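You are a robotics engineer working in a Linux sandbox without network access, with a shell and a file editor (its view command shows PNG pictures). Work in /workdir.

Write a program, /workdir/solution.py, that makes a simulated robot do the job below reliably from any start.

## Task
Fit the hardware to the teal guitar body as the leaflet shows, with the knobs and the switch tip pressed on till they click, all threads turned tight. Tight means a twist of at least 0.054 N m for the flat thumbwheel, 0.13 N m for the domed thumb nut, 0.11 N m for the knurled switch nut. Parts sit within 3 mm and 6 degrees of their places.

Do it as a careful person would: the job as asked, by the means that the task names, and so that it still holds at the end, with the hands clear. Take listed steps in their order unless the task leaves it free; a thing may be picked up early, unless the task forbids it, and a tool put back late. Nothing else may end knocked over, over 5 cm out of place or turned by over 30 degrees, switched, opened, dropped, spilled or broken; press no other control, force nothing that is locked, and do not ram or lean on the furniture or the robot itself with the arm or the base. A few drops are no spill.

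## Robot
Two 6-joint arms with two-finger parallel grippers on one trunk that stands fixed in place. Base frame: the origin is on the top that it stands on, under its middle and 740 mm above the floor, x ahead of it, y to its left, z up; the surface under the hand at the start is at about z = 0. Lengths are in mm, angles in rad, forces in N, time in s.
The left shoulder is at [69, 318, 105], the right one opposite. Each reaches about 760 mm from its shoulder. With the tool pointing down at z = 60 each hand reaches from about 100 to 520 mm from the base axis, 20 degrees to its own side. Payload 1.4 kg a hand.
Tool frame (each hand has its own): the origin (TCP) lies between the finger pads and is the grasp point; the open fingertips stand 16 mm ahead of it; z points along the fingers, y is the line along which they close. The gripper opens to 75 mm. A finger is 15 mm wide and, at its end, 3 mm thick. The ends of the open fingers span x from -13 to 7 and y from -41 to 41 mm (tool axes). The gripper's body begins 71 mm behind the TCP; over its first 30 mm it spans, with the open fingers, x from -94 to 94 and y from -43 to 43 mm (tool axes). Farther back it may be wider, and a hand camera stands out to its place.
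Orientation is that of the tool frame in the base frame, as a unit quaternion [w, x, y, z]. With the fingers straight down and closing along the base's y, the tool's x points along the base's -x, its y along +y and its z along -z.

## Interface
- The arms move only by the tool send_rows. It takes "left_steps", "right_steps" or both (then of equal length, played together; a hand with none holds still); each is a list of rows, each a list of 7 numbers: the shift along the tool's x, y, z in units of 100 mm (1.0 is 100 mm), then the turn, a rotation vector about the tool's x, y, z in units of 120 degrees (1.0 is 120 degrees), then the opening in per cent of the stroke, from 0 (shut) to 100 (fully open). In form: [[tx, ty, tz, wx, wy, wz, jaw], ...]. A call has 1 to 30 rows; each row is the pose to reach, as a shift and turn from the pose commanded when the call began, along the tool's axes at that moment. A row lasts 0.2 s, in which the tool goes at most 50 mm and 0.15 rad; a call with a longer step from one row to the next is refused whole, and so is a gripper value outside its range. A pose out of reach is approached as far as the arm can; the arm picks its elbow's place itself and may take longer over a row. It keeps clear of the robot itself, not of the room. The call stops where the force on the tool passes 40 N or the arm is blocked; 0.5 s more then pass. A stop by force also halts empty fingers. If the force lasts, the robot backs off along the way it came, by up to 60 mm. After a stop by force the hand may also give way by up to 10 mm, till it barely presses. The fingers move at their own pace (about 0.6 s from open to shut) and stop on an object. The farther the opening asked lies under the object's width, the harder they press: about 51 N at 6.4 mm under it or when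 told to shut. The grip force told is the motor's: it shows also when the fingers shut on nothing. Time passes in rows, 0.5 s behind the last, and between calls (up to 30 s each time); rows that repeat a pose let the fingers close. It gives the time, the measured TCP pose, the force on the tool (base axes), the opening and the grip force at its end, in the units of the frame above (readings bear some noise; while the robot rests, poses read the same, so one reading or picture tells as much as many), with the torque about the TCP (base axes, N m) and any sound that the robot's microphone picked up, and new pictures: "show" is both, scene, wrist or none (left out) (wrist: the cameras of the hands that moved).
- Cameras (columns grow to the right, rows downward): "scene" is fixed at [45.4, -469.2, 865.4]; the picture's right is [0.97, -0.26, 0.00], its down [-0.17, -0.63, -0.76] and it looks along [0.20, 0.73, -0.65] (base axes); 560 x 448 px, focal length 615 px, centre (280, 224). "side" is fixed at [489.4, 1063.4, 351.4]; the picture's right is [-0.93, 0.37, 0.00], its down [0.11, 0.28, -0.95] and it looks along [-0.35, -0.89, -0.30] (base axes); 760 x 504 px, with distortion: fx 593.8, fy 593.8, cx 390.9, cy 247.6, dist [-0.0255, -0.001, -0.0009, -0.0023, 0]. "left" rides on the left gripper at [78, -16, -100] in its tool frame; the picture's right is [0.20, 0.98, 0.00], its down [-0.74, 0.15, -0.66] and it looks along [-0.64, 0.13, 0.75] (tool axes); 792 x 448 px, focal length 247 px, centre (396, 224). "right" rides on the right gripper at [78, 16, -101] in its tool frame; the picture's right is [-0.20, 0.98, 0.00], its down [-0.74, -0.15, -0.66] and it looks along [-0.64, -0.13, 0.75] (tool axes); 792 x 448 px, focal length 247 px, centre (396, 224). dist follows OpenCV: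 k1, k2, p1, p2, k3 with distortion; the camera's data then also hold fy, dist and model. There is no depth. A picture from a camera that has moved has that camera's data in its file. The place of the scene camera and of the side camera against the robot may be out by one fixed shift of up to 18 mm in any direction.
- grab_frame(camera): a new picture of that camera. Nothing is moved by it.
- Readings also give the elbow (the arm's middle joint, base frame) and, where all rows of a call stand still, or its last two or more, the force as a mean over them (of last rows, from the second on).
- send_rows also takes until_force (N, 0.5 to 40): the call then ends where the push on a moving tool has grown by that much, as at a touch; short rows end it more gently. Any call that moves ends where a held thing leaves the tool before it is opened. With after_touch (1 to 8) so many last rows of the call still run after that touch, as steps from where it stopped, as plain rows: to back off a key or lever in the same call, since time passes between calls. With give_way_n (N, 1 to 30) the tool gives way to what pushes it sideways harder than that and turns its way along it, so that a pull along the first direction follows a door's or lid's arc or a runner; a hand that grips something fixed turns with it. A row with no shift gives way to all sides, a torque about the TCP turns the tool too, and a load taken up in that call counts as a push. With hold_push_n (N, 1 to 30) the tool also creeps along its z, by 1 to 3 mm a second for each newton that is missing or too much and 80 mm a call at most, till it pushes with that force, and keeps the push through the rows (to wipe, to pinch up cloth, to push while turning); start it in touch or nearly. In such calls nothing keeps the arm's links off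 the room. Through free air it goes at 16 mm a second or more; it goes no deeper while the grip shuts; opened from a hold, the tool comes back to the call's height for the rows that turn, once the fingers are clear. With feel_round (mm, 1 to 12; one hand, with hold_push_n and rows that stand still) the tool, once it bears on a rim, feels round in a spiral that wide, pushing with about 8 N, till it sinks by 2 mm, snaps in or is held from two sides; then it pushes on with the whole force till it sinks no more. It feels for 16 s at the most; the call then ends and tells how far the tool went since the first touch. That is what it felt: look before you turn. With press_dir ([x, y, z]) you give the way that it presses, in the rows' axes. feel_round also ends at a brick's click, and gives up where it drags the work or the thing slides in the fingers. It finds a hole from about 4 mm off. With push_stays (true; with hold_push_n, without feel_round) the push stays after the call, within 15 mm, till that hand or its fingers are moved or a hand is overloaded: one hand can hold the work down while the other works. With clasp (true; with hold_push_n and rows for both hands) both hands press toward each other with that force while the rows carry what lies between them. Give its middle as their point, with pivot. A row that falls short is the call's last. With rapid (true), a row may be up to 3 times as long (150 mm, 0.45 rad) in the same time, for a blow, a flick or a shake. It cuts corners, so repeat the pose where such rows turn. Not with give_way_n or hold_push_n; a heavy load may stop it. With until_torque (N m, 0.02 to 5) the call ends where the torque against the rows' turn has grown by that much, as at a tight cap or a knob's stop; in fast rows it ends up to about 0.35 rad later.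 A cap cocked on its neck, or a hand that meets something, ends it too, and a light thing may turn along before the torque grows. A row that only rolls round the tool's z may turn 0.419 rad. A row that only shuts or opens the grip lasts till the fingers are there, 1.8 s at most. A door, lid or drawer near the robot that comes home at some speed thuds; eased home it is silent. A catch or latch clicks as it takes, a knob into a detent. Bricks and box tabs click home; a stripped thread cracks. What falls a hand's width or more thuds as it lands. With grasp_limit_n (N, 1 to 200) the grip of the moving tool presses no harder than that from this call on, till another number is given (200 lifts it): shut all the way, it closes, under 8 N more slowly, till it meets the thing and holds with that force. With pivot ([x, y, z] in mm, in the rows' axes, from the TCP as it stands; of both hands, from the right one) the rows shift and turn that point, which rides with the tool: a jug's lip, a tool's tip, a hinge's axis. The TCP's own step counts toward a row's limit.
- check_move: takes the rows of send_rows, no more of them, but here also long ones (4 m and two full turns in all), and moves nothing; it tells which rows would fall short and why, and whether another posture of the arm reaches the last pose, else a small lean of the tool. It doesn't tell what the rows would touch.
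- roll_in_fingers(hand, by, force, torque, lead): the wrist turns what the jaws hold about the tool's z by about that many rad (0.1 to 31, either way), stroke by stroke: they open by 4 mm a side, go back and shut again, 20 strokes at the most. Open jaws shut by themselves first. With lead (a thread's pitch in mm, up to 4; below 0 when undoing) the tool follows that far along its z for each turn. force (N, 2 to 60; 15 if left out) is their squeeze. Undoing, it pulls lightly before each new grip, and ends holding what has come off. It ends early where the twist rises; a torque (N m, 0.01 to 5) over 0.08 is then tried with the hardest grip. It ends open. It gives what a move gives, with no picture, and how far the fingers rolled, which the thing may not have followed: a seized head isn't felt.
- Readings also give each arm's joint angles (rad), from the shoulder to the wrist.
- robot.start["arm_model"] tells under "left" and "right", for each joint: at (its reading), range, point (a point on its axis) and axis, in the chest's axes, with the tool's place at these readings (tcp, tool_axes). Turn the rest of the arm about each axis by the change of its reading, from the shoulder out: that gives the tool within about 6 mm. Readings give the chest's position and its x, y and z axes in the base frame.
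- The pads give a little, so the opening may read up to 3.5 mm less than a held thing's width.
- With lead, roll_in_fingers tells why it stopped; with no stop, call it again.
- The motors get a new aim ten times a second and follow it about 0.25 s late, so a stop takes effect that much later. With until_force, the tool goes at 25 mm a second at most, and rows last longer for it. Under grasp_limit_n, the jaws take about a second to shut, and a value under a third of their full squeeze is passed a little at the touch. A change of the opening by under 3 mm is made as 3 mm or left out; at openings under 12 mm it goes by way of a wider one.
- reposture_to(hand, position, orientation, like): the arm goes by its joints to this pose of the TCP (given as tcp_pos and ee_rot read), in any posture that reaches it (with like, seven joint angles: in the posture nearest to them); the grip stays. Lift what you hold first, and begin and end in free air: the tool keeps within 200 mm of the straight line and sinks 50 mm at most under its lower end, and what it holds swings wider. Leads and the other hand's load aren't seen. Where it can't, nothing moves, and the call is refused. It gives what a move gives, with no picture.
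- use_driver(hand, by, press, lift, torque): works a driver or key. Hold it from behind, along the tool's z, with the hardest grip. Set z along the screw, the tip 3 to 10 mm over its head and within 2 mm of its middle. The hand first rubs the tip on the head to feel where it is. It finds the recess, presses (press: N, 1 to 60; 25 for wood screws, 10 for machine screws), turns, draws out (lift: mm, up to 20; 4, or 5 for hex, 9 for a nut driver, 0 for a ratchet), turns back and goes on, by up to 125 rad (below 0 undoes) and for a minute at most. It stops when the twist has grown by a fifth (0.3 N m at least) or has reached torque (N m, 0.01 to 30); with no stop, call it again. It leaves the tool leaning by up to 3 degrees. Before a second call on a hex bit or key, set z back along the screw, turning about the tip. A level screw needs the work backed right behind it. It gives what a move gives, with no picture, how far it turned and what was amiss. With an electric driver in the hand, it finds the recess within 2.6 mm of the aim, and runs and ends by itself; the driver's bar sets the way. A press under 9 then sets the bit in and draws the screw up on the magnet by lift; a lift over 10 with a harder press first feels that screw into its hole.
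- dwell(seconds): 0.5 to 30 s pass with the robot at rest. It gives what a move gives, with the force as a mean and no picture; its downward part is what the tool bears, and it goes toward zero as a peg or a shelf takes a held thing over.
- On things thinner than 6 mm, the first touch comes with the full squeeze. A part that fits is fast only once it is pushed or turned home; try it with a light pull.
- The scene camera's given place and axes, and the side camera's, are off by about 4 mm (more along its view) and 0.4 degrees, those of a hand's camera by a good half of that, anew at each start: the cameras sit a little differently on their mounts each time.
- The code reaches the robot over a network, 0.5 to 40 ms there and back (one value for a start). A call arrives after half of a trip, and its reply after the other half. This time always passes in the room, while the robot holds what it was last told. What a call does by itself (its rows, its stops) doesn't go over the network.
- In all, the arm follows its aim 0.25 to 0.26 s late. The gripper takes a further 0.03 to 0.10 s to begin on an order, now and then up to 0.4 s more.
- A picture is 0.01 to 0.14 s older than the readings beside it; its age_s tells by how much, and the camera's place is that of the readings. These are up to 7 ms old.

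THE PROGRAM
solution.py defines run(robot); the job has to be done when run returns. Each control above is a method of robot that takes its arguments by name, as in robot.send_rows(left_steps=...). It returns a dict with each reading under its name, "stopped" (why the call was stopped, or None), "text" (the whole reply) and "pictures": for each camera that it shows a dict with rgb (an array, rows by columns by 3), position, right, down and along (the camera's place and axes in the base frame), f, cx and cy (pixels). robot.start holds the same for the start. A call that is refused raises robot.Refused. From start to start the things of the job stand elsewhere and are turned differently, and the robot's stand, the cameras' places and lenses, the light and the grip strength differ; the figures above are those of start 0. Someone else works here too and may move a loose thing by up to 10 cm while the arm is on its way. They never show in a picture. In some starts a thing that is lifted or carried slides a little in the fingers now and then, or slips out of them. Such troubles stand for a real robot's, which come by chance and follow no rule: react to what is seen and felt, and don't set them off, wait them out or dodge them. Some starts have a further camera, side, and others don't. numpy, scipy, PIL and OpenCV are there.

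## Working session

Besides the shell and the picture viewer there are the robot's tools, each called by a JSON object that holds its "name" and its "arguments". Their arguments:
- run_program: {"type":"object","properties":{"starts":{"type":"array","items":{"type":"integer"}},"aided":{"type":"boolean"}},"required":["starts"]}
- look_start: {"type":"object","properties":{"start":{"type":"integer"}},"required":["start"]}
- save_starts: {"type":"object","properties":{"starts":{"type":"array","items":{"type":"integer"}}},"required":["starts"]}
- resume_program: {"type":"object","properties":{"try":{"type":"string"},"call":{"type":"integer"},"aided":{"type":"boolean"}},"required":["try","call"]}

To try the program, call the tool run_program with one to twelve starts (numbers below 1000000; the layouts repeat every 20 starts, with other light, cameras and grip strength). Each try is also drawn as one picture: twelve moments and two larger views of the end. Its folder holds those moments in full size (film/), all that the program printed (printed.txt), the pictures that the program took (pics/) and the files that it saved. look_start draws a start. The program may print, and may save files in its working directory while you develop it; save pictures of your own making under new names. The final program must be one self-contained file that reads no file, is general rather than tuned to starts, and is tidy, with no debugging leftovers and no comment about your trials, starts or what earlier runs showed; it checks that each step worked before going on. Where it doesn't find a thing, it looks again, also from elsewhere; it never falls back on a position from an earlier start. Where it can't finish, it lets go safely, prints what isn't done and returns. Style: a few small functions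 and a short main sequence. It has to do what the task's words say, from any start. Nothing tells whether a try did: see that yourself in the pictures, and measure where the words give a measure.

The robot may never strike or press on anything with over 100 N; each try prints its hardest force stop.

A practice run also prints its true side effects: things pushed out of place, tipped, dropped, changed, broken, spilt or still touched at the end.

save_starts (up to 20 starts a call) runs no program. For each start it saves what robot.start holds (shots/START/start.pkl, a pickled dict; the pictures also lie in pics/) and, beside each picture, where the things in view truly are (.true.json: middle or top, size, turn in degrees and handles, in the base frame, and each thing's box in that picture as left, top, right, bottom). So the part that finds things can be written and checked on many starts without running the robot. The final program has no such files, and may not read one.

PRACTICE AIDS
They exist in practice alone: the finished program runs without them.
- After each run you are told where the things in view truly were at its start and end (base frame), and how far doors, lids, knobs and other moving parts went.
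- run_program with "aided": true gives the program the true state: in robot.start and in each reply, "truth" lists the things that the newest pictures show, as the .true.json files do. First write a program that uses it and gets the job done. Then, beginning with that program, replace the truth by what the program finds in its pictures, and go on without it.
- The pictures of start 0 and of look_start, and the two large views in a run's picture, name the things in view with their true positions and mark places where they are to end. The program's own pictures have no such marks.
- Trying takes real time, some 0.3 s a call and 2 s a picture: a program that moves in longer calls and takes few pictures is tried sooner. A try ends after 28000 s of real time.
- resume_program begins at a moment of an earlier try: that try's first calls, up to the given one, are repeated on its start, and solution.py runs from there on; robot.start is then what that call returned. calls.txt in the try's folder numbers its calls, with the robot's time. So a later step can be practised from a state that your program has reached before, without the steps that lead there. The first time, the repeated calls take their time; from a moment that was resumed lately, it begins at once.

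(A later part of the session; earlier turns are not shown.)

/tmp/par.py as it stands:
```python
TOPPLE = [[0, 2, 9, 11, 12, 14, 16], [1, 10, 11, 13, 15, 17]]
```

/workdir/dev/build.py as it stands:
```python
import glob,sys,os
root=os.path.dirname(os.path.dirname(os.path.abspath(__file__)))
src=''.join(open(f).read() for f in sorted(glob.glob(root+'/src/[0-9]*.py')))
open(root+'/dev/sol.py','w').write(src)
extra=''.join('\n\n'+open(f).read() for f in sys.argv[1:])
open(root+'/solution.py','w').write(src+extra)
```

```bash
cd /workdir; cat src/80_fit.py src/90_main.py
```

```text
# ------------------------------------------------------------------ fitting parts to the body

FIRST_TURN = 120
SCREW_LEAN = 12.0   # brings the wrist over the fingertips, so that the arm stays still while the hand turns


def see_body(bench, arm, covered=()):
    """Bring the body's pose up to date by a look at its features, of which parts may cover some."""
    view = arm.look()
    hidden = view.hidden.copy()
    if arm.load:
        view.hide([arm.load.kind.volume()], inv(arm.mount) @ arm.load.pose)
    screens = [apply(part.pose, part.kind.volume()) for part in [*bench.fitted, *covered]]
    guess = shift(*bench.body[:2, 3], BODY_HEIGHT) @ turn(bearing(bench.body[:3, 0]))
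    fit = view.fit(CAVITIES + PEGS, inv(view.camera) @ guess, spread(3, 3, 1.5, 0.5, 1), (8, 6, 4, 3, 2, 2), screens, True)
    log('    body', show(view.camera @ fit.pose), 'edges %d sup %.2f' % (fit.edges, fit.support))
    if fit.support < 0.5:
        fit = fit_body(view, spot_body(view), screens)
        log('    BODY', show(view.camera @ fit.pose), 'edges %d sup %.2f' % (fit.edges, fit.support))
    if fit.support < 0.5 or fit.edges < 40:
        raise Trouble('the body is not seen clearly')
    bench.body, view.hidden = view.camera @ fit.pose, hidden
    return view


def placing(bench, arm, step, held):
    """How easily an arm puts a part in its place, and the turn of the part about the vertical that suits it best."""
    yaws = np.arange(0, 360, 12 if step.kind.round else 180)
    ease = np.full(len(yaws), -1.0)
    for k, yaw in enumerate(yaws):
        hand = bench.body @ step.pose(step.entry + 5) @ turn(yaw) @ inv(held)
        out = hand[:2, 3] - arm.foot
        joints = arm.joints_for(hand) if hand[:2, 0] @ out > -0.5 * norm(out) and norm(out) < 560 else None
        if joints is not None:
            ease[k] = min((joints - arm.limits[:, 0]).min(), (arm.limits[:, 1] - joints).min())
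    if step.starts_on_top:
        ease = np.min([np.roll(ease, k) for k in range(FIRST_TURN // 12 + 1)], axis=0)
    return ease.max(), yaws[ease.argmax()]


def choose_arm(bench, step):
    """The arm for a step, and how far its hand has to be tipped back to reach."""
    for lean, arm in itertools.product((0, SCREW_LEAN, 20), bench.arms):
        if placing(bench, arm, step, inv(shift(z=step.kind.grip) @ leant(lean)))[0] > 0.06:
            return arm, lean
    raise Trouble(f'the place of the {step.kind.name} is out of reach')


def load_on_body(bench, arm, step):
    """Where the held part is, from its place on the body's top."""
    return (inv(bench.body @ step.pose(0)) @ arm.hand @ arm.load.pose)[:3, 3]


def catches(bench, arm, step):
    """Start a held nut on its thread, and try it with a light pull."""
    axis = shift(*(arm.hand @ arm.load.pose)[:3, 3])
    arm.move(*[axis @ turn(-angle) @ inv(axis) @ arm.hand for angle in range(0, FIRST_TURN + 1, 8)][1:], **arm.bearing_down(3))
    see_body(bench, arm)
    before = load_on_body(bench, arm, step)
    arm.move(shift(z=14) @ arm.hand, step=3.6)
    see_body(bench, arm)
    log('    pull', before, load_on_body(bench, arm, step))
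    return load_on_body(bench, arm, step)[2] - before[2] < 2.2


def goes_on(bench, arm, step):
    """Whether a part that has been set down on its place has found its peg or cavity."""
    depth = step.entry - load_on_body(bench, arm, step)[2]
    if step.starts_on_top:
        return depth > -1.3 and catches(bench, arm, step)
    if step.clicks or not 1 < depth < 3.5:
        return depth > 1
    arm.press(5, 4)
    return step.entry - load_on_body(bench, arm, step)[2] > 3.5


def likeliest_offset(misses, play):
    """Where a part with some play most likely goes on, from where it is seen to belong, after some misses."""
    grid = np.array(list(itertools.product(span(4), repeat=2)))
    belief = (1 + norm(grid, axis=1) ** 2) ** -2
    for miss in misses:
        belief *= 1 - 0.9 * np.exp(-(norm(grid - miss, axis=1) / play) ** 4)
    return grid[(np.exp(-norm(grid[:, None] - grid, axis=2) ** 2 / 1.6) @ belief).argmax()]


def insert(bench, arm, step):
    """Carry the held part to its place, and try till it goes on there."""
    ease, yaw = placing(bench, arm, step, arm.load.pose)
    log('    ease', ease, yaw)
    misses, play = [], 0.45 if step.kind is JACK else 1.1

    def aim():
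        return bench.body @ step.pose(step.entry + 3) @ shift(*likeliest_offset(misses, play)) @ turn(yaw) @ inv(arm.load.pose)

    def sight():
        see_load(arm, see_body(bench, arm))

    arm.go_over(aim())
    arm.load.pose = see_load(arm, see_body(bench, arm), 1.5)
    while len(misses) < 12:
        arm.steer(aim, sight)
        arm.clicked = False
        arm.press(4, 4)
        see_body(bench, arm)
        offset = load_on_body(bench, arm, step)[:2]
        log('    AT', likeliest_offset(misses, play), load_on_body(bench, arm, step))
        if goes_on(bench, arm, step):
            return
        misses.append(offset)
    raise Trouble(f'the {step.kind.name} does not go on')


def lower(bench, arm, step):
    """Let a part down as far as the hand can go with it."""
    for _ in range(4):
        before = load_on_body(bench, arm, step)[2]
        if before < max(step.seat, -step.kind.grip) + 2 or arm.clicked:
            return
        arm.press(5, int(np.clip((before - step.seat) / 2, 3, 10)))
        log('    at', load_on_body(bench, arm, step))
        if before - load_on_body(bench, arm, step)[2] < 1:
            return


def click_on(bench, arm, step):
    """Press ever harder, till there is a click."""
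    for force in (9, 15, 22, 30, 30):
        if not arm.clicked:
            arm.press(force, 6)
            log('    at', arm.load and load_on_body(bench, arm, step), arm.force)
    if not arm.clicked:
        with contextlib.suppress(Trouble):
            arm.move(shift(z=-8) @ arm.hand, step=2)
    arm.press(2, 3)


def press_home(bench, arm, step):
    """Press on the top of a part that stands on its place, with the fingertips."""
    kind = step.kind
    arm.opening = {RING: 40, WASHER: 20}.get(kind, 0)
    under = shift(z=-kind.size[2])
    yaw = placing(bench, arm, step, under @ leant(-SCREW_LEAN))[1]
    arm.go_over(bench.body @ step.pose(0) @ turn(yaw))
    see_body(bench, arm)
    arm.steer(lambda: bench.body @ step.pose(step.entry + 3) @ turn(yaw) @ inv(under) @ leant(SCREW_LEAN), lambda: see_body(bench, arm))
    arm.clicked = False
    arm.press(8, 9)
    if step.clicks:
        click_on(bench, arm, step)
    let_go(arm, arm.opening)


def stroke_of(bench, arm, step):
    """The longest clockwise series of hand poses round a nut that an arm can go through."""
    centre = apply(bench.body, [*step.at, step.seat + 0.3 * step.kind.size[2] + 0.7])
    poses = [shift(*centre) @ turn(bearing(centre[:2] - arm.foot) + roll) @ leant(SCREW_LEAN) for roll in span(112, 16)[::-1]]
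    runs = itertools.groupby(poses, key=lambda pose: arm.joints_for(pose, 0.025) is not None)
    stroke = max((list(run) for reachable, run in runs if reachable), key=len, default=[])
    if len(stroke) < 4:
        raise Trouble(f'the place of the {step.kind.name} is out of reach')
    return stroke


def screw(bench, arm, step):
    """Run a nut down its thread, stroke by stroke, till it is tight."""
    nut, turned, stops = Part(step.kind, step.pose(step.seat + 2)), 0, 0
    arm.load = None
    while turned < 10 * 360:
        stroke = stroke_of(bench, arm, step)
        here = np.argmin([norm(untwist(inv(pose) @ arm.hand)[3:]) for pose in stroke])
        arm.set_fingers(step.kind.size[1] + 11)
        arm.move(*[shift(z=3) @ pose for pose in stroke[here:0:-1]], stroke[0], rapid=True)
        see_body(bench, arm, [nut])
        stroke = stroke_of(bench, arm, step)
        for _ in range(3):
            off = (inv(stroke[0]) @ arm.hand)[:3, 3]
            log('    off', off)
            if norm(off[:2]) > 10:
                raise Trouble(f'the fingers have strayed from the {step.kind.name}')
            if (abs(off) < [2.5, 3, 1.3]).all():
                break
            arm.move(stroke[0], step=1.5)
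        arm.set_fingers(0)
        if abs(arm.gap + 1.5 - step.kind.size[1]) > 3.5:
            raise Trouble(f'the {step.kind.name} came off')
        before = arm.joints[5]
        arm.move(*stroke[1:], rapid=True, until_torque=1.6 * step.torque + 0.05)
        last = np.degrees(abs(arm.joints[5] - before))
        turned, stops = turned + last, stops + 1 if arm.reply['stopped'] else 0
        log('    turned', last, turned, arm.reply[arm.side + '_wrist_torque'], show(inv(bench.body @ step.pose(0)) @ arm.hand))
        if stops > 1 and last < 30:
            return
    raise Trouble(f'the {step.kind.name} does not get tight')


def screw_again(bench, arm, step):
    """Come down round a nut that is on its thread, and screw it tight."""
    arm.opening = step.kind.size[1] + 11
    arm.go_over(stroke_of(bench, arm, step)[0])
    see_body(bench, arm)
    arm.steer(lambda: stroke_of(bench, arm, step)[0], lambda: see_body(bench, arm))
    screw(bench, arm, step)
    let_go(arm, step.kind.size[1] + 9)


def seen_height(bench, view, step):
    """How well a view shows a part on its place, and at what height."""
    kind, found = step.kind, []
    play = 0.3 if kind.round else 0.7
    for height in np.arange(step.seat, step.entry + 3, 2.5):
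        shape = [np.maximum(solid, [-999, -999, -height]) for solid in kind.shape]
        guess = inv(view.camera) @ bench.body @ step.pose(height)
        pose = view.fit(shape, guess, spread(play, play, 1.5, 1, 0.01 if kind.round else 1), (3, 2, 2)).pose
        found.append((view.agreement(shape, pose).mean(), (inv(bench.body) @ view.camera @ pose)[2, 3]))
    log('    sits', np.array(found).T)
    return max(found)


# ------------------------------------------------------------------ the job

def is_on(bench, step):
    return len(bench.fitted) > LEAFLET.index(step)


def put_on(bench, arm, step):
    """Put the held part on its place and make it fast there."""
    insert(bench, arm, step)
    bench.fitted.append(Part(step.kind, step.pose(step.seat)))
    try:
        if not step.starts_on_top:
            lower(bench, arm, step)
        if step.clicks:
            click_on(bench, arm, step)
        if step.torque:
            screw(bench, arm, step)
    finally:
        let_go(arm, step.kind.size[1] + 9)


def inspect(bench, arm, step):
    """The height at which a part stands on its place. A doubtful look is repeated from other sides."""
    looks = [seen_height(bench, see_body(bench, arm), step)]
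    for roll in (50, -50):
        match, height = looks[-1]
        if match > 0.6 and height < step.seat + 3:
            return height
        place = apply(bench.body, [*step.at, 0])[:2]
        arm.go_over(shift(*place) @ turn(bearing(place - arm.foot) + roll))
        looks.append(seen_height(bench, see_body(bench, arm), step))
    match, height = max(looks)
    if match < 0.5:
        bench.fitted.pop()
        look_round(bench, arm, step.kind)
        raise Trouble(f'the {step.kind.name} is not on its place')
    return height


def fit_part(bench, step):
    """Do one step of the leaflet, or what is left of it, and check it."""
    arm, lean = choose_arm(bench, step)
    log('    arm', arm.side, lean)
    if is_on(bench, step):
        arm.go_over(stroke_of(bench, arm, step)[0])
        inspect(bench, arm, step)
        (screw_again if step.torque else press_home)(bench, arm, step)
    else:
        if not arm.load:
            fetch(bench, arm, step.kind, lean)
            checkpoint(bench, step)
        put_on(bench, arm, step)
    if inspect(bench, arm, step) > step.seat + 3 or step.clicks and not arm.clicked:
        raise Trouble(f'the {step.kind.name} is not home')


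def free_hands(bench):
    """Stand on the bench what a hand still holds, and open the fingers."""
    for arm in bench.arms:
        if arm.load:
            arm.set_fingers(0)
        if arm.load and arm.gap > 2:
            hand_over(bench, arm, arm)
        elif arm.load:
            kind, arm.load = arm.load.kind, None
            look_round(bench, arm, kind)
        elif arm.opening == 0:
            let_go(arm, min(arm.gap + 9, STROKE))


def persist(action, tries):
    """Do something, and begin it anew as long as it runs into trouble."""
    for _ in range(tries):
        try:
            return action()
        except Trouble as trouble:
            log('TROUBLE', trouble)
            reason = trouble
    raise Lost(reason)


def do_step(bench, step):
    free_hands(bench)
    fit_part(bench, step)


def set_up(arms):
    """Find the body, the leaflet behind it and the parts."""
    body = study_body(arms[::-1], find_body(arms))
    bench = Bench(arms, body, body @ LEAFLET_FOOT)
    calibrated(bench)
    survey(bench, KINDS, 0)
    return bench


def withdraw(arms, bench):
    """Put down what is still held, and take the hands clear."""
    with contextlib.suppress(Lost):
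        if bench:
            persist(lambda: free_hands(bench), 3)
    for arm in arms:
        with contextlib.suppress(Lost):
            persist(arm.rise, 3)


def run(robot):
    arms = [Arm(robot, 'left'), Arm(robot, 'right')]
    arms[0].partner, arms[1].partner = arms[::-1]
    bench, to_do = None, list(LEAFLET)
    try:
        bench = persist(lambda: set_up(arms), 2)
        while to_do:
            checkpoint(bench, to_do[0])
            persist(lambda: do_step(bench, to_do[0]), 12)
            to_do.pop(0)
    except Lost as reason:
        print(f'Stopped because {reason}. Not fitted:', ', '.join(step.kind.name for step in to_do))
    withdraw(arms, bench)
```

```bash
cd /workdir/runs; ls | tail -8; for d in 043_*; do echo == $d; ls $d | grep -v '^v[0-9]' | grep -v '^ck' | head; grep -n "in the way" $d/log.txt | head -3; done; cat ../dev/dbg.py; cat ../dev/res.sh
```

```text
041_start100
041_start105
042_start104
042_start133
043_start104
043_start112
043_start116
043_start133
== 043_start104
cal.pkl
calls.txt
film
film.png
log.txt
lr043.pkl
lr050.pkl
lr057.pkl
lr064.pkl
lr079.pkl
2405:TROUBLE the robot is in the way of its left hand
2408:TROUBLE the robot is in the way of its left hand
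2411:TROUBLE the robot is in the way of its left hand
== 043_start112
cal.pkl
calls.txt
film
film.png
log.txt
lr067.pkl
lr074.pkl
lr081.pkl
lr088.pkl
lr095.pkl
2073:TROUBLE the robot is in the way of its right hand
2476:TROUBLE the robot is in the way of its right hand
2816:TROUBLE the robot is in the way of its right hand
== 043_start116
cal.pkl
calls.txt
film
film.png
log.txt
lr044.pkl
lr051.pkl
lr058.pkl
lr065.pkl
lr072.pkl
1303:TROUBLE the robot is in the way of its left hand
2588:TROUBLE the robot is in the way of its left hand
2589:RESULT orange knob LOST the robot is in the way of its left hand
== 043_start133
cal.pkl
calls.txt
film
film.png
log.txt
lr032.pkl
lr047.pkl
lr054.pkl
lr161.pkl
lr179.pkl
2452:TROUBLE the robot is in the way of its left hand
2463:TROUBLE the robot is in the way of its left hand
2467:TROUBLE the robot is in the way of its left hand
# ---- debug harness
import pickle, time, traceback, os, glob
np.set_printoptions(precision=2, suppress=True, linewidth=200)
_log = open('log.txt', 'w', buffering=1)
_n = [0]
def log(*a): print(*a, file=_log)
_view_init = View.__init__
def _vi(self, picture, arm):
    _view_init(self, picture, arm); _n[0] += 1; self.n = _n[0]
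    cv2.imwrite(f'v{self.n:03d}.png', picture['rgb'][:, :, ::-1], [cv2.IMWRITE_PNG_COMPRESSION, 1])
    pickle.dump(dict(side=arm.side, joints=arm.joints, gap=arm.gap, hand=arm.hand, mount=arm.mount.copy(), truth=_truth[0], call=_calls[0], load=arm.load and (arm.load.kind.name, arm.load.pose.copy()), opening=arm.opening), open(f'v{self.n:03d}.pkl', 'wb'))
    log(f'  [view {self.n}]')
View.__init__ = _vi
_calls = [0]; _truth = [None]; _cpu = [time.process_time()]
class Spy:
    def __init__(s, robot): s._r = robot; s.start = robot.start; s.Refused = robot.Refused
    def __getattr__(s, name):
        f = getattr(s._r, name)
        def call(**k):
            cpu = time.process_time() - _cpu[0]; r = f(**k); _calls[0] += 1; _cpu[0] = time.process_time(); _truth[0] = r.get('truth')
            if cpu > 0.7: log('  cpu %.1f' % cpu)
            if name not in ('grab_frame', 'check_move'):
                side = k.get('hand') or ('left' if 'left_steps' in k else 'right' if 'right_steps' in k else 'left')
                opts = {a: b for a, b in k.items() if not a.endswith('_steps') and a not in ('press_dir', 'hand')}
                known = ('time_s', 'left_', 'right_', 'chest', 'left joints', 'right joints', 'truth')
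                extra = ' | '.join(l for l in r['text'].split('\n') if l and not l.startswith(known) and not l.startswith('stops so far'))
                log(f"  #{_calls[0]} t={r['time_s']} {name.replace('send_rows', 'rows')} {side[0]} n={len(k.get(side + '_steps', []))} {opts or ''} z={r[side + '_tcp_pos'][2]} Fz={r[side + '_contact_force'][2]} gap={r[side + '_finger_gap']} {extra.replace('; the commanded pose is now the measured one', '')}")
            return r
        return call
def show(T): return untwist(T) * [1, 1, 1, 57.296, 57.296, 57.296]
def checkpoint(bench, step):
    P = lambda parts: [(p.kind.name, p.pose, p.score) for p in parts]
    arms = [{k: v for k, v in a.__dict__.items() if k not in ('robot', 'partner', 'reply')} | {'load': a.load and P([a.load])} for a in bench.arms]
    pickle.dump(dict(body=bench.body, leaflet=bench.leaflet, loose=P(bench.loose), fitted=P(bench.fitted), ground=bench.ground, extra=(LEAFLET.index(step),), arms=arms), open(f'ck{_calls[0]:04d}.pkl', 'wb'))
    if step is LEAFLET[0] and not any(a.load for a in bench.arms):
        for p in bench.loose: log(p.kind.name, show(p.pose), p.score)
    log('CHECKPOINT', _calls[0], LEAFLET.index(step), step.kind.name, 'held' if any(a.load for a in bench.arms) else '')
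def restore(robot, name, call):
    d = glob.glob(f'/workdir/runs/{name}*')[0]; s = pickle.load(open(f'{d}/ck{call:04d}.pkl', 'rb')); KN = {k.name: k for k in KINDS}
    for f in ('start.pkl', 'cal.pkl'): open(f, 'wb').write(open(f'{d}/{f}', 'rb').read())
    P = lambda parts: [Part(KN[n], p, sc) for n, p, sc in parts]
    arms = []
    for state in s['arms']:
        a = Arm.__new__(Arm); a.__dict__.update(dict(table=0.0, load=None, clicked=False) | {k: v for k, v in state.items() if k != 'berth'}); a.robot, a.reply = robot, robot.start; arms.append(a)
        a.load = a.load and P(a.load)[0]
    arms[0].partner, arms[1].partner = arms[::-1]; _calls[0] = call
    return Bench(arms, s['body'], s.get('leaflet', s['body'] @ shift(168, 335, -BODY_HEIGHT)), P(s['loose']), P(s['fitted']), s.get('ground', [p[1][:2, 3] for p in s['loose']])), s['extra'][0]
def calibrated(bench):
    robot = bench.arms[0].robot; log('body', show(bench.body))
    pickle.dump({k: v for k, v in robot.start.items() if k != 'pictures'} | {'pictures': {s: robot.start['pictures'][s] for s in ('left', 'right')}}, open('start.pkl', 'wb'))
    pickle.dump((bench.body, [(a.errors, a.mount) for a in bench.arms], _n[0]), open('cal.pkl', 'wb'))
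# usage: res.sh RUN CALL UPTO [file]
cd /workdir/dev; echo "RUN, CALL, UPTO = '$1', $2, $3" > /tmp/par.py; python3 build.py dbg.py /tmp/par.py ${4:-e_res.py}
```

```bash
cd /workdir/runs; sed -n '2385,2425p' 043_start104/log.txt | cut -c1-330; echo ------; sed -n '2060,2080p' 043_start112/log.txt | cut -c1-330; echo -----; sed -n '1290,1310p' 043_start116/log.txt | cut -c1-330; echo ----; sed -n '2435,2470p' 043_start133/log.txt | cut -c1-330
```

```text
  [view 387]
    dropped [(180, 244.0, 174.0, -0.0, 0.91), (180, 245.0, 175.0, -0.0, 0.91), (180, 245.0, 176.0, -0.0, 0.91), (180, 246.0, 175.0, -0.0, 0.89), (90, 244.0, 175.0, -0.0, 0.65), (90, 244.0, 176.0, -0.0, 0.65)]
ROUND black knob views 383 387 seen (180, array([244.3 , 174.07]), 0.91) truth []
    arm left 0
  cpu 1.8
  #1952 t=2186.6 rows l n=1  z=126.5 Fz=-0.3 gap=37.9 
  #1956 t=2188.7 rows l n=6  z=121.8 Fz=2.5 gap=37.9 
  #1957 t=2190.7 rows l n=7  z=40.3 Fz=0.2 gap=37.9 
  [view 388]
    spot [244.14 174.52  -0.63   0.02   0.01   0.05] score 0.90 moved [-0.16  0.46] 0
  #1959 t=2191.6 rows l n=1  z=33.4 Fz=0.0 gap=37.9 
  #1960 t=2192.6 rows l n=2  z=26.3 Fz=0.7 gap=37.9 
  #1961 t=2193.5 rows l n=2  z=17.1 Fz=0.7 gap=37.9 
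  #1962 t=2195.1 rows l n=5 {'hold_push_n': 3} z=13.7 Fz=5.4 gap=37.9 
  [view 389]
    part [244.72 172.54  -0.4    0.     0.     0.08] like 0.91
    landed True [1.   0.89]
  #1964 t=2196.2 rows l n=1  z=13.6 Fz=2.3 gap=22.6 
  #1965 t=2197.2 rows l n=2  z=37.4 Fz=-2.2 gap=22.6 
  #3245 t=2331.1 rows l n=4  z=53.2 Fz=-1.7 gap=22.4 left hand out of reach, approached as far as the arm can: row 1 (row 1: the arm would meet the robot's body; short by 7.0 mm and 0.0 rad)
TROUBLE the robot is in the way of its left hand
  #3246 t=2331.8 rows l n=1  z=53.2 Fz=-0.7 gap=22.4 
  #4526 t=2454.2 rows l n=3  z=54.2 Fz=0.6 gap=22.4 left hand out of reach, approached as far as the arm can: row 1 (row 1: the arm would meet the robot's body; short by 24.0 mm and 0.0 rad)
TROUBLE the robot is in the way of its left hand
  #4527 t=2454.9 rows l n=1  z=54.2 Fz=-0.4 gap=22.4 
  #5807 t=2587.7 rows l n=3  z=54.8 Fz=-0.7 gap=22.4 left hand out of reach, approached as far as the arm can: row 1 (row 1: the arm would meet the robot's body; short by 22.0 mm and 0.0 rad)
TROUBLE the robot is in the way of its left hand
  #5808 t=2588.5 rows l n=1  z=54.8 Fz=0.1 gap=22.4 
  #7088 t=2730.4 rows l n=3  z=56.2 Fz=-0.2 gap=22.3 left hand out of reach, approached as far as the arm can: row 1 (row 1: the arm would meet the robot's body; short by 24.0 mm and 0.0 rad)
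TROUBLE the robot is in the way of its left hand
RESULT black knob LOST the robot is in the way of its left hand
  #7089 t=2731.1 rows l n=1  z=56.2 Fz=-0.4 gap=22.3 
  #8369 t=2869.6 rows l n=3  z=120.0 Fz=-3.0 gap=22.3 
  #8370 t=2870.4 rows l n=1  z=121.1 Fz=-3.2 gap=22.3 
  #8371 t=2871.8 rows l n=4  z=25.8 Fz=-0.5 gap=22.3 
  #8372 t=2873.5 rows l n=6 {'hold_push_n': 3} z=13.2 Fz=4.3 gap=22.3 
    set down [250.06 167.67   0.03  -0.66  -2.07 -64.51]
  #8373 t=2874.5 rows l n=1  z=13.3 Fz=4.7 gap=33.4 
  #8374 t=2875.3 rows l n=1  z=30.4 Fz=-1.0 gap=33.4 
  #8375 t=2876.1 rows l n=1  z=44.4 Fz=-0.5 gap=33.4 
  #8376 t=2876.9 rows l n=2  z=45.8 Fz=-0.6 gap=33.4 left hand out of reach, approached as far as the arm can: row 1 (row 1: the arm would meet the robot's body; short by 44.0 mm and 0.0 rad)
------
  #1544 t=1843.8 rows r n=5 {'hold_push_n': 3} z=22.3 Fz=3.6 gap=25.0 
  [view 335]
    part [188.37  40.88   5.53   0.    -0.   177.87] like 0.81
    landed True [ 2.15 -1.04]
  #1546 t=1844.9 rows r n=1  z=22.4 Fz=2.1 gap=8.2 
  #1547 t=1845.9 rows r n=2  z=42.2 Fz=-1.6 gap=8.2 
  #1551 t=1847.7 rows r n=4  z=121.1 Fz=-2.4 gap=8.2 
  #1552 t=1853.1 rows r n=24  z=126.7 Fz=1.6 gap=8.2 
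  #1553 t=1854.4 rows r n=4  z=38.2 Fz=0.4 gap=8.2 
  #1554 t=1856.1 rows r n=6 {'hold_push_n': 3} z=27.1 Fz=3.2 gap=8.2 
    set down [190.92  40.1   15.23   0.44 -70.14   0.19]
  #1555 t=1856.9 rows r n=1  z=24.2 Fz=1.5 gap=20.3 
  #1556 t=1857.7 rows r n=1  z=35.8 Fz=-1.1 gap=20.3 right hand out of reach, approached as far as the arm can: row 1 (row 1: the arm would meet the robot's body; short by 8.0 mm and 0.0 rad)
TROUBLE the robot is in the way of its right hand
    arm right 0
  #1557 t=1858.5 rows r n=1  z=35.7 Fz=-1.5 gap=20.3 right hand out of reach, approached as far as the arm can: row 1 (row 1: the arm would meet the robot's body; short by 11.0 mm and 0.0 rad)
  #1558 t=1859.5 rows r n=2  z=122.7 Fz=-2.1 gap=20.3 
  #1559 t=1860.4 rows r n=1  z=125.2 Fz=-0.5 gap=25.4 
  #1561 t=1865.8 rows r n=24  z=120.6 Fz=-2.0 gap=25.4 
  #1562 t=1867.6 rows r n=6  z=50.8 Fz=0.6 gap=25.4 
  [view 336]
-----
  #918 t=1117.8 rows l n=3  z=22.6 Fz=0.7 gap=27.4 
  #919 t=1119.3 rows l n=5 {'hold_push_n': 3} z=18.1 Fz=3.0 gap=27.4 
  [view 205]
    part [ 477.69  459.19    0.73   -0.      0.   -102.8 ] like 0.80
    landed True [-1.68  1.11]
  #921 t=1120.4 rows l n=2  z=18.5 Fz=-0.6 gap=27.4 
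  #922 t=1121.1 rows l n=1  z=24.3 Fz=-0.1 gap=27.4 
  #923 t=1122.0 rows l n=1  z=24.4 Fz=-1.0 gap=12.9 
  #924 t=1123.2 rows l n=3 {'hold_push_n': 3} z=24.0 Fz=4.1 gap=12.9 
  #925 t=1124.2 rows l n=2  z=49.7 Fz=-3.0 gap=12.9 
  #928 t=1126.2 rows l n=4  z=126.6 Fz=-0.4 gap=12.9 
  #929 t=1129.2 rows l n=12  z=119.9 Fz=0.0 gap=12.9 
  #930 t=1130.2 rows l n=4  z=71.6 Fz=-1.7 gap=12.9 left hand out of reach, approached as far as the arm can: row 2 (row 2: the arm would meet the robot's body; short by 4.0 mm and 0.0 rad)
TROUBLE the robot is in the way of its left hand
  #931 t=1130.9 rows l n=1  z=71.6 Fz=0.4 gap=12.9 
  #934 t=1132.7 rows l n=3  z=118.1 Fz=-1.0 gap=12.9 
  #935 t=1133.5 rows l n=1  z=121.6 Fz=-0.5 gap=12.9 
  #936 t=1134.9 rows l n=4  z=29.5 Fz=-1.7 gap=12.9 
  #937 t=1136.7 rows l n=6 {'hold_push_n': 3} z=17.9 Fz=0.4 gap=12.9 
    set down [ 273.71  276.02    4.63   20.24  -78.09 -130.18]
  #938 t=1137.4 rows l n=1  z=21.3 Fz=3.4 gap=22.6 
----
CHECKPOINT 3269 15 orange knob 
KNOCK orange knob
  #3270 t=2340.4 rows l n=2  z=117.9 Fz=-1.0 gap=32.4 
  #3271 t=2341.2 rows l n=1  z=118.1 Fz=-0.6 gap=37.4 
  #3274 t=2346.7 rows l n=24  z=108.6 Fz=-0.6 gap=37.4 
  #3275 t=2348.4 rows l n=6  z=38.1 Fz=0.8 gap=37.4 
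  [view 403]
    spot [269.1  413.24   2.9   -0.01   0.02 -35.96] score 0.94 moved [-0.78 -2.52] 0
  #3277 t=2349.4 rows l n=2  z=32.0 Fz=1.6 gap=37.4 left hand out of reach, approached as far as the arm can: row 2 (row 2: the arm would meet the robot's body; short by 5.0 mm and 0.017 rad)
  #3278 t=2350.4 rows l n=2  z=14.1 Fz=0.1 gap=37.4 
  #3279 t=2351.5 rows l n=3  z=8.5 Fz=0.6 gap=37.4 
  #3280 t=2353.0 rows l n=5 {'hold_push_n': 3} z=8.3 Fz=5.0 gap=37.4 
  [view 404]
    part [267.94 412.7    4.05   0.     0.   -36.12] like 0.93
    landed True [2.27 0.96]
  #3282 t=2354.1 rows l n=1  z=8.2 Fz=2.5 gap=22.6 
  #3283 t=2355.0 rows l n=2  z=29.2 Fz=-1.7 gap=22.6 left hand out of reach, approached as far as the arm can: row 2 (row 2: the arm would meet the robot's body; short by 7.0 mm and 0.0 rad)
TROUBLE the robot is in the way of its left hand
  #3284 t=2355.7 rows l n=1  z=29.2 Fz=-2.5 gap=22.6 
  #4391 t=2440.5 rows l n=4  z=107.4 Fz=-1.8 gap=22.6 
  #4392 t=2441.2 rows l n=1  z=108.2 Fz=-2.1 gap=22.6 
  #4393 t=2442.6 rows l n=4  z=20.3 Fz=-0.1 gap=22.6 
  #4394 t=2444.3 rows l n=6 {'hold_push_n': 3} z=7.5 Fz=3.8 gap=22.6 
    set down [273.98 416.38   4.58   0.39  -2.    40.91]
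  #4395 t=2445.0 rows l n=1  z=7.7 Fz=2.2 gap=32.4 
  #4396 t=2445.8 rows l n=1  z=25.0 Fz=-3.1 gap=32.8 
  #4397 t=2446.6 rows l n=1  z=25.0 Fz=-2.3 gap=32.8 left hand out of reach, approached as far as the arm can: row 1 (row 1: the arm would meet the robot's body; short by 10.0 mm and 0.0 rad)
  #4398 t=2447.3 rows l n=2  z=25.0 Fz=-2.9 gap=32.8 left hand out of reach, approached as far as the arm can: row 1 (row 1: the arm would meet the robot's body; short by 44.0 mm and 0.0 rad)
TROUBLE the robot is in the way of its left hand
    arm left 0
  #4399 t=2448.2 rows l n=1  z=25.0 Fz=-2.6 gap=32.8 left hand out of reach, approached as far as the arm can: row 1 (row 1: the arm would meet the robot's body; short by 10.0 mm and 0.0 rad)
  #4400 t=2449.0 rows l n=2  z=25.1 Fz=-3.2 gap=32.8 left hand out of reach, approached as far as the arm can: row 1 (row 1: the arm would meet the robot's body; short by 44.0 mm and 0.0 rad)
TROUBLE the robot is in the way of its left hand
    arm left 0
  #4401 t=2449.8 rows l n=1  z=25.1 Fz=-2.0 gap=32.8 left hand out of reach, approached as far as the arm can: row 1 (row 1: the arm would meet the robot's body; short by 11.0 mm and 0.0 rad)
  #4402 t=2450.6 rows l n=2  z=25.1 Fz=-3.0 gap=32.8 left hand out of reach, approached as far as the arm can: row 1 (row 1: the arm would meet the robot's body; short by 45.0 mm and 0.0 rad)
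```

```bash
cd /workdir/dev; cat build.py; cat e_mech.py; cat e_topple.py; cat sm.sh; cat final.py
```

```text
import glob,sys,os
root=os.path.dirname(os.path.dirname(os.path.abspath(__file__)))
src=''.join(open(f).read() for f in sorted(glob.glob(root+'/src/[0-9]*.py')))
open(root+'/dev/sol.py','w').write(src)
extra=''.join('\n\n'+open(f).read() for f in sys.argv[1:])
open(root+'/solution.py','w').write(src+extra)
_run = run
def run(robot):
    try: _run(Spy(robot))
    except Exception: log(traceback.format_exc()); print('CRASH')
# experiment: topple parts on purpose, and see whether they are recognised and righted
import dataclasses
_look_round = look_round
def look_round(bench, arm, kind):
    spot, first = arm.hand[:2, 3], _n[0] + 1
    known = [(p.kind.name, p.pose) for p in bench.loose]
    _look_round(bench, arm, kind)
    got = bench.loose[0] if len(bench.loose) > len(known) else None
    truth = [t for t in _truth[0] or [] if norm(np.array(t['centre'][:2]) - spot) < 130 and kind.name.split()[-1][:4] in t['name']]
    pickle.dump(dict(spot=spot, views=(first, _n[0]), kind=kind.name, known=known, truth=truth, table=arm.table, body=bench.body), open(f'lr{first:03d}.pkl', 'wb'))
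    log('ROUND', kind.name, 'views', first, _n[0], 'seen', got and (got.kind.tipped, got.pose[:2, 3], round(float(got.score), 2)), 'truth', [(t['name'], t['centre'], t['tilt']) for t in truth])
def run(robot):
    robot = Spy(robot)
    arms = [Arm(robot, 'left'), Arm(robot, 'right')]
    arms[0].partner, arms[1].partner = arms[::-1]
    try:
        bench = persist(lambda: set_up(arms), 2)
        checkpoint(bench, LEAFLET[0])
        for k, step in enumerate(LEAFLET):
            kind = step.kind
            checkpoint(bench, step)
            def knock():
                free_hands(bench)
                part = find(bench, kind)
                if not part.kind.tipped:
                    part.kind = dataclasses.replace(kind, grip=0 if kind.small else kind.size[2] / 2 - 1, tipped=0.001)
                    try:
                        arms[0].get_ready(opening_for(kind))
                        giver, hand = arms[0], good_grip(bench, arms[0], part, 0)
                        if hand is None: giver, hand = any_grip(bench, part)
                        take(bench, giver, part, hand, part.kind.grip)
                    finally:
                        part.kind = kind
                    hand_over(bench, giver, arms[0])
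                    if not find(bench, kind).kind.tipped: raise Trouble('still upright')
            if k in TOPPLE[int(sum(robot.start['left_tcp_pos'])) % len(TOPPLE)]:
                log('KNOCK', kind.name)
                with contextlib.suppress(Lost): persist(knock, 2)
            try:
                persist(lambda: do_step(bench, step), 4)
                log('RESULT', kind.name, 'ok')
            except Lost as reason:
                log('RESULT', kind.name, 'LOST', reason)
                if not is_on(bench, step): bench.fitted.append(Part(step.kind, step.pose(step.seat)))
        withdraw(arms, bench)
    except Exception: log(traceback.format_exc()); print('CRASH')
# summary of a run
bash /workdir/dev/lq.sh $1 > /tmp/$1.txt
python3 - /tmp/$1.txt <<'P'
import sys,re
L=open(sys.argv[1]).read().split('\n');out=[];last=None
for i,l in enumerate(L):
    if l.startswith('CHECKPOINT') and 'held' not in l: out.append('\n%d:%s'%(i+1,l[11:].strip()))
    elif 'TROUBLE' in l: out.append('[%d %s]'%(i+1,l[l.index('TROUBLE')+8:][:60]))
    elif l.startswith(' AT'):
        x=re.findall(r'-?\d+\.?\d*',l);out.append('AT(%.1f %.1f %.1f)'%tuple(map(float,x[2:5])))
    elif l.startswith(' pull'):
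        x=re.findall(r'-?\d+\.?\d*',l);out.append('pull(%s>%s)'%(x[2],x[5]))
    elif l.startswith(' arm '): out.append(l[5]+l.split()[-1])
    elif l.startswith(' turned') and float(l.split()[1])<30: out.append('tight@%.0f'%float(l.split()[2]))
    elif l.startswith(' sits'):
        x=[float(t) for t in re.findall(r'-?\d+\.?\d*',l+L[i+1])];n=len(x)//2;out.append('sits %.2f@%.1f'%max(zip(x[:n],x[n:])))
    elif 'heard' in l: out.append(re.search(r'heard: *(\w+)',l).group(1))
    elif 'landed False' in l: out.append('noland')
    elif 'BODY' in l: out.append('BODY')
    elif 'dropped' in l: out.append(l[:100])
    elif 'Error' in l or 'Lost' in l: out.append(l[:100])
    elif 'moved [' in l:
        x=[float(t) for t in re.findall(r'-?\d+\.?\d*',l[l.index('moved'):])];out.append('.' if x[0]**2+x[1]**2<100 else 'moved%.0f,%.0f'%(x[0],x[1]))
print(*out)
P
# the clean build: the sources without their logging lines
import glob,re,ast
src=''.join(open(f).read() for f in sorted(glob.glob('/workdir/src/[0-9]*.py')))
src=''.join(l for l in src.splitlines(True) if not re.match(r'\s*(log|checkpoint|calibrated)\(',l))
ast.parse(src);assert not re.search(r'(?<![.\w])(log|checkpoint|calibrated|show)\(',src)
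open('/workdir/solution.py','w').write(src);print(len(src.splitlines()),'lines, widest',max(map(len,src.splitlines())))
```

```bash
cd /workdir/runs; for d in 043_*; do echo == $d; grep -E "^(KNOCK|ROUND|TROUBLE|RESULT|CHECKPOINT)|set down" $d/log.txt | cut -c1-190 | grep -v "CHECKPOINT" | head -120; done > /tmp/043.txt; wc /tmp/043.txt; head -130 /tmp/043.txt
```

```text
  427  4546 27936 /tmp/043.txt
== 043_start104
    set down [150.07  -2.44   3.62  -0.28  -0.51 -60.35]
RESULT jack plate ok
KNOCK gold pickup
TROUBLE the left hand stopped in row 3 (left hand): the held thing left the tool; the commanded pose is now the measured one
ROUND gold pickup views 43 47 seen (0, array([300.67, 230.16]), 0.93) truth [('cream pickup ring', [365.0, 208.0, 4.0], 0), ('covered gold pickup', [292.0, 231.0, 13.0], 0)]
    set down [ 267.34  176.27   14.55   -0.77  -98.47 -149.64]
ROUND gold pickup views 50 54 seen (90, array([266.54, 201.13]), 0.91) truth [('open black pickup', [138.0, 200.0, 13.0], 0), ('cream pickup ring', [365.0, 208.0, 4.0], 0), ('covered gold pi
    set down [130.63  33.24  11.92  -0.66  74.12 163.75]
ROUND gold pickup views 57 61 seen (90, array([132.51,  29.58]), 0.94) truth [('covered gold pickup', [126.0, 30.0, 19.0], 90)]
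    set down [131.67 -34.08  12.29  48.8   -0.21   0.05]
ROUND gold pickup views 64 68 seen (0, array([129.78, -60.57]), 0.89) truth [('covered gold pickup', [126.0, -63.0, 13.0], 0)]
RESULT gold pickup ok
TROUBLE the left hand stopped in row 2 (left hand): the held thing left the tool; the commanded pose is now the measured one
ROUND black pickup views 79 83 seen (0, array([147.41, 201.22]), 0.8) truth [('open black pickup', [139.0, 199.0, 13.0], 0)]
    set down [150.23  -3.04   5.42  -0.37  -0.66 -90.31]
TROUBLE the black pickup slid in the fingers
TROUBLE the right hand stopped in row 1 (right hand): the held thing left the tool; the commanded pose is now the measured one
ROUND black pickup views 89 93 seen (0, array([151.19,   3.34]), 0.82) truth [('open black pickup', [145.0, 2.0, 13.0], 0)]
RESULT black pickup ok
    set down [ 149.55   -0.32    3.25    0.23   -0.01 -120.05]
RESULT washer ok
RESULT thumbwheel ok
    set down [ 211.47  160.55    1.99    0.23    0.33 -120.25]
RESULT thumbwheel ok
    set down [128.92  39.47   3.4   -0.27  -0.14  60.01]
RESULT ring ok
    set down [ 129.44   39.47    3.4    -0.     -0.5  -120.16]
RESULT ring ok
    set down [149.11  -2.13   1.51  -0.64  -0.45   0.21]
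RESULT switch nut ok
    set down [110.09  99.3    2.95  -0.62   0.68 150.28]
RESULT tailpiece ok
KNOCK bridge
TROUBLE the left hand stopped in row 4 (left hand): the held thing left the tool; the commanded pose is now the measured one
ROUND bridge views 197 201 seen (90, array([360.12, 309.04]), 0.9) truth [('saddle bridge', [351.0, 310.0, 7.0], 90)]
    set down [332.86 320.33   3.84  52.45 -30.72 -53.61]
ROUND bridge views 204 208 seen (0, array([328.36, 321.9 ]), 0.95) truth [('saddle bridge', [317.0, 322.0, 7.0], 0)]
RESULT bridge ok
KNOCK switch tip
    set down [ 208.3   159.95    7.06   71.     41.29 -102.29]
ROUND switch tip views 220 224 seen (90, array([200.1 , 159.74]), 0.9) truth []
    set down [ 188.74 -140.85   10.44  -88.24   23.57  125.82]
ROUND switch tip views 228 232 seen (0, array([ 183.34, -138.32]), 0.91) truth []
RESULT switch tip ok
RESULT domed nut ok
KNOCK domed nut
    set down [ 209.41  158.12    8.66   71.8    40.73 -102.58]
ROUND domed nut views 264 268 seen (180, array([200.6 , 141.38]), 0.75) truth [('domed thumb nut', [193.0, 141.0, 7.0], 180)]
    set down [ 209.02  160.16   12.22   71.86   41.42 -101.99]
ROUND domed nut views 271 275 seen None truth [('domed thumb nut', [212.0, 145.0, 9.0], 90)]
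ROUND domed nut views 294 298 seen (90, array([220.8 , 146.55]), 0.5) truth [('domed thumb nut', [212.0, 145.0, 9.0], 90)]
TROUBLE the domed nut is no longer where it was
    set down [211.51 161.19   8.92 -18.41  68.05  26.28]
ROUND domed nut views 301 305 seen (0, array([223.  , 167.27]), 0.79) truth [('domed thumb nut', [214.0, 168.0, 7.0], 0)]
TROUBLE the domed nut came off
ROUND domed nut views 319 323 seen (180, array([373.96,  28.46]), 0.9) truth [('domed thumb nut', [304.0, 53.0, 63.0], 0), ('domed thumb nut', [368.0, 33.0, 50.0], 180)]
TROUBLE the domed nut is not on its place
ROUND domed nut views 329 333 seen (180, array([373.31,  30.88]), 0.9) truth [('domed thumb nut', [305.0, 53.0, 63.0], 0), ('domed thumb nut', [368.0, 33.0, 50.0], 180)]
TROUBLE the fingers do not get round the domed nut
RESULT domed nut LOST the fingers do not get round the domed nut
RESULT orange knob ok
KNOCK orange knob
ROUND orange knob views 345 349 seen (0, array([218.19, 304.82]), 0.94) truth [('black knob', [198.0, 368.0, 8.0], 0), ('orange knob', [209.0, 303.0, 8.0], 0)]
TROUBLE the left hand stopped in row 1 (left hand): the force on the tool passed its limit at 40 N (the readings are from after the stop); the commanded pose is now the measured one
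    set down [210.52 158.11   9.83 -55.08  54.4   77.44]
ROUND orange knob views 352 356 seen (90, array([206.23, 166.5 ]), 0.93) truth [('orange knob', [198.0, 167.0, 12.0], 90)]
    set down [210.05 160.79   7.89 -18.34  68.08  26.09]
ROUND orange knob views 359 363 seen (0, array([224.95, 166.38]), 0.95) truth [('orange knob', [217.0, 166.0, 8.0], 0)]
RESULT orange knob ok
RESULT black knob ok
KNOCK black knob
    set down [210.11 158.84  11.04 -18.21  68.03  25.85]
ROUND black knob views 383 387 seen (180, array([244.3 , 174.07]), 0.91) truth []
TROUBLE the robot is in the way of its left hand
TROUBLE the robot is in the way of its left hand
TROUBLE the robot is in the way of its left hand
TROUBLE the robot is in the way of its left hand
RESULT black knob LOST the robot is in the way of its left hand
    set down [250.06 167.67   0.03  -0.66  -2.07 -64.51]
TROUBLE the robot is in the way of its left hand
TROUBLE the robot is in the way of its left hand
TROUBLE the robot is in the way of its left hand
TROUBLE the robot is in the way of its left hand
== 043_start112
    set down [109.59 -82.45   2.89  -0.15  -0.13  -0.31]
RESULT jack plate ok
KNOCK gold pickup
ROUND gold pickup views 67 71 seen (0, array([215.38, 217.01]), 0.64) truth [('open black pickup', [150.0, 45.0, 13.0], 0), ('covered gold pickup', [230.0, 217.0, 13.0], 0)]
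TROUBLE the gold pickup is no longer where it was
    set down [230.5   53.26  18.28  -0.1   98.85 150.05]
ROUND gold pickup views 74 78 seen (90, array([231.58,  78.05]), 0.94) truth [('open black pickup', [150.0, 45.0, 13.0], 0), ('covered gold pickup', [245.0, 78.0, 19.0], 90)]
    set down [128.28 -93.17   9.86  47.34 -12.26 -28.5 ]
ROUND gold pickup views 81 85 seen (180, array([ 114.01, -114.26]), 0.96) truth [('covered gold pickup', [127.0, -114.0, 13.0], 180)]
    set down [129.75 -98.7   18.53   0.13  -0.24  89.81]
ROUND gold pickup views 88 92 seen (180, array([133.43, -93.45]), 0.96) truth [('covered gold pickup', [147.0, -93.0, 13.0], 180)]
    set down [ 130.1  -100.77    3.37    0.19   -0.52   90.1 ]
ROUND gold pickup views 95 99 seen (180, array([ 130.94, -101.59]), 0.96) truth [('covered gold pickup', [143.0, -101.0, 13.0], 180)]
    set down [128.75 -99.69   5.99   0.19  -0.45  89.53]
ROUND gold pickup views 102 106 seen (180, array([128.07, -98.39]), 0.96) truth []
TROUBLE the gold pickup is not ready to be taken
    set down [129.59 -97.28   3.96   0.25  -0.77  90.04]
ROUND gold pickup views 109 113 seen (180, array([129.78, -98.27]), 0.96) truth []
    set down [132.62 -99.91   3.08   0.19  -0.56  89.81]
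ROUND gold pickup views 116 120 seen (180, array([ 132.97, -100.14]), 0.96) truth [('covered gold pickup', [146.0, -100.0, 13.0], 180)]
    set down [ 127.94 -101.56    3.06    0.27   -0.64   90.04]
ROUND gold pickup views 123 127 seen (180, array([ 128.75, -101.92]), 0.96) truth [('covered gold pickup', [141.0, -101.0, 13.0], 180)]
    set down [ 130.39 -102.59    3.35    0.18   -0.35   90.33]
ROUND gold pickup views 130 134 seen (180, array([ 131.16, -101.81]), 0.96) truth []
TROUBLE the gold pickup is not ready to be taken
TROUBLE the right hand stopped in row 1 (right hand): the held thing left the tool; the commanded pose is now the measured one
ROUND gold pickup views 137 141 seen (180, array([ 132.2 , -111.14]), 0.96) truth [('covered gold pickup', [145.0, -111.0, 13.0], 180)]
    set down [129.36 -99.41   3.17   0.21  -0.25  90.04]
ROUND gold pickup views 144 148 seen (180, array([129.87, -98.15]), 0.96) truth [('covered gold pickup', [143.0, -99.0, 13.0], 180)]
    set down [129.85 -99.01   6.37   0.31  -0.61  89.87]
ROUND gold pickup views 151 155 seen (180, array([131.04, -97.47]), 0.96) truth []
    set down [129.74 -97.02   5.36   0.22  -0.73  89.93]
ROUND gold pickup views 158 162 seen (180, array([131.09, -96.15]), 0.96) truth [('covered gold pickup', [143.0, -96.0, 13.0], 180)]
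    set down [130.56 -98.62   5.63   0.08  -0.47  89.99]
ROUND gold pickup views 165 169 seen (180, array([128.91, -98.17]), 0.96) truth [('covered gold pickup', [142.0, -98.0, 13.0], 180)]
TROUBLE the gold pickup is not ready to be taken
RESULT gold pickup LOST the gold pickup is not ready to be taken
RESULT black pickup ok
    set down [131.39  57.07   2.47  -0.32  -0.25   0.26]
TROUBLE the washer slid in the fingers
    set down [131.08  62.73   5.66   0.17  -0.67 119.89]
RESULT washer ok
RESULT thumbwheel ok
RESULT thumbwheel ok
    set down [108.55  76.76   3.36  -0.73   0.57 119.93]
```

```bash
cd /workdir/runs; for d in 02[3-9]_* 03[0-9]_* 04*; do if [ -f $d/log.txt ]; then a=$(grep -c "^TROUBLE.*left the tool" $d/log.txt); b=$(grep -c "^TROUBLE.*slid" $d/log.txt); c=$(grep -c "^CHECKPOINT.*held" $d/log.txt); m=$(grep -c "^TROUBLE.*no longer" $d/log.txt); echo "$d slips=$a slid=$b carried=$c gone=$m"; fi; done
```

```text
023_start35 slips=0 slid=0 carried=0 gone=0
024_start35 slips=0 slid=0 carried=0 gone=0
025_start43 slips=0 slid=0 carried=17 gone=0
025_start47 slips=0 slid=0 carried=23 gone=7
026_start46 slips=0 slid=1 carried=14 gone=0
026_start53 slips=0 slid=1 carried=10 gone=5
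027_start66 slips=0 slid=0 carried=18 gone=1
027_start73 slips=1 slid=2 carried=10 gone=1
028_start63 slips=1 slid=1 carried=5 gone=0
028_start67 slips=0 slid=0 carried=18 gone=0
028_start74 slips=2 slid=0 carried=13 gone=0
028_start75 slips=1 slid=1 carried=13 gone=1
029_start75 slips=0 slid=0 carried=0 gone=0
030_start75 slips=0 slid=0 carried=0 gone=0
031_start75 slips=0 slid=0 carried=0 gone=0
032_start75 slips=0 slid=0 carried=0 gone=0
033_start83 slips=0 slid=1 carried=19 gone=1
033_start93 slips=0 slid=3 carried=14 gone=0
033_start94 slips=0 slid=0 carried=18 gone=0
033_start95 slips=0 slid=0 carried=11 gone=0
034_start93 slips=0 slid=0 carried=0 gone=0
034_start95 slips=0 slid=0 carried=0 gone=0
035_start93 slips=0 slid=0 carried=0 gone=0
035_start95 slips=0 slid=0 carried=0 gone=0
036_start113 slips=0 slid=2 carried=20 gone=3
036_start115 slips=0 slid=0 carried=19 gone=0
036_start81 slips=1 slid=1 carried=19 gone=1
036_start82 slips=0 slid=3 carried=21 gone=0
036_start84 slips=0 slid=2 carried=8 gone=0
036_start99 slips=0 slid=0 carried=18 gone=0
037_start100 slips=0 slid=0 carried=18 gone=0
037_start105 slips=0 slid=0 carried=18 gone=0
037_start108 slips=0 slid=0 carried=18 gone=1
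037_start109 slips=0 slid=0 carried=18 gone=1
037_start110 slips=0 slid=1 carried=18 gone=1
037_start111 slips=0 slid=0 carried=18 gone=1
038_start104 slips=0 slid=0 carried=18 gone=0
038_start112 slips=1 slid=0 carried=9 gone=11
038_start116 slips=0 slid=0 carried=18 gone=0
038_start117 slips=0 slid=0 carried=18 gone=0
038_start118 slips=0 slid=0 carried=18 gone=0
038_start133 slips=0 slid=2 carried=20 gone=1
039_start100 slips=18 slid=2 carried=37 gone=22
039_start105 slips=17 slid=2 carried=26 gone=33
039_start112 slips=17 slid=2 carried=27 gone=34
039_start73 slips=16 slid=2 carried=51 gone=13
040_start100 slips=18 slid=0 carried=0 gone=0
040_start105 slips=17 slid=0 carried=0 gone=3
040_start112 slips=17 slid=0 carried=0 gone=0
040_start73 slips=17 slid=0 carried=0 gone=2
041_start100 slips=0 slid=0 carried=0 gone=0
041_start105 slips=0 slid=0 carried=0 gone=0
042_start104 slips=1 slid=0 carried=0 gone=4
042_start133 slips=0 slid=0 carried=0 gone=3
043_start104 slips=4 slid=1 carried=17 gone=1
043_start112 slips=2 slid=1 carried=17 gone=2
043_start116 slips=0 slid=1 carried=15 gone=3
043_start133 slips=0 slid=0 carried=14 gone=4
```

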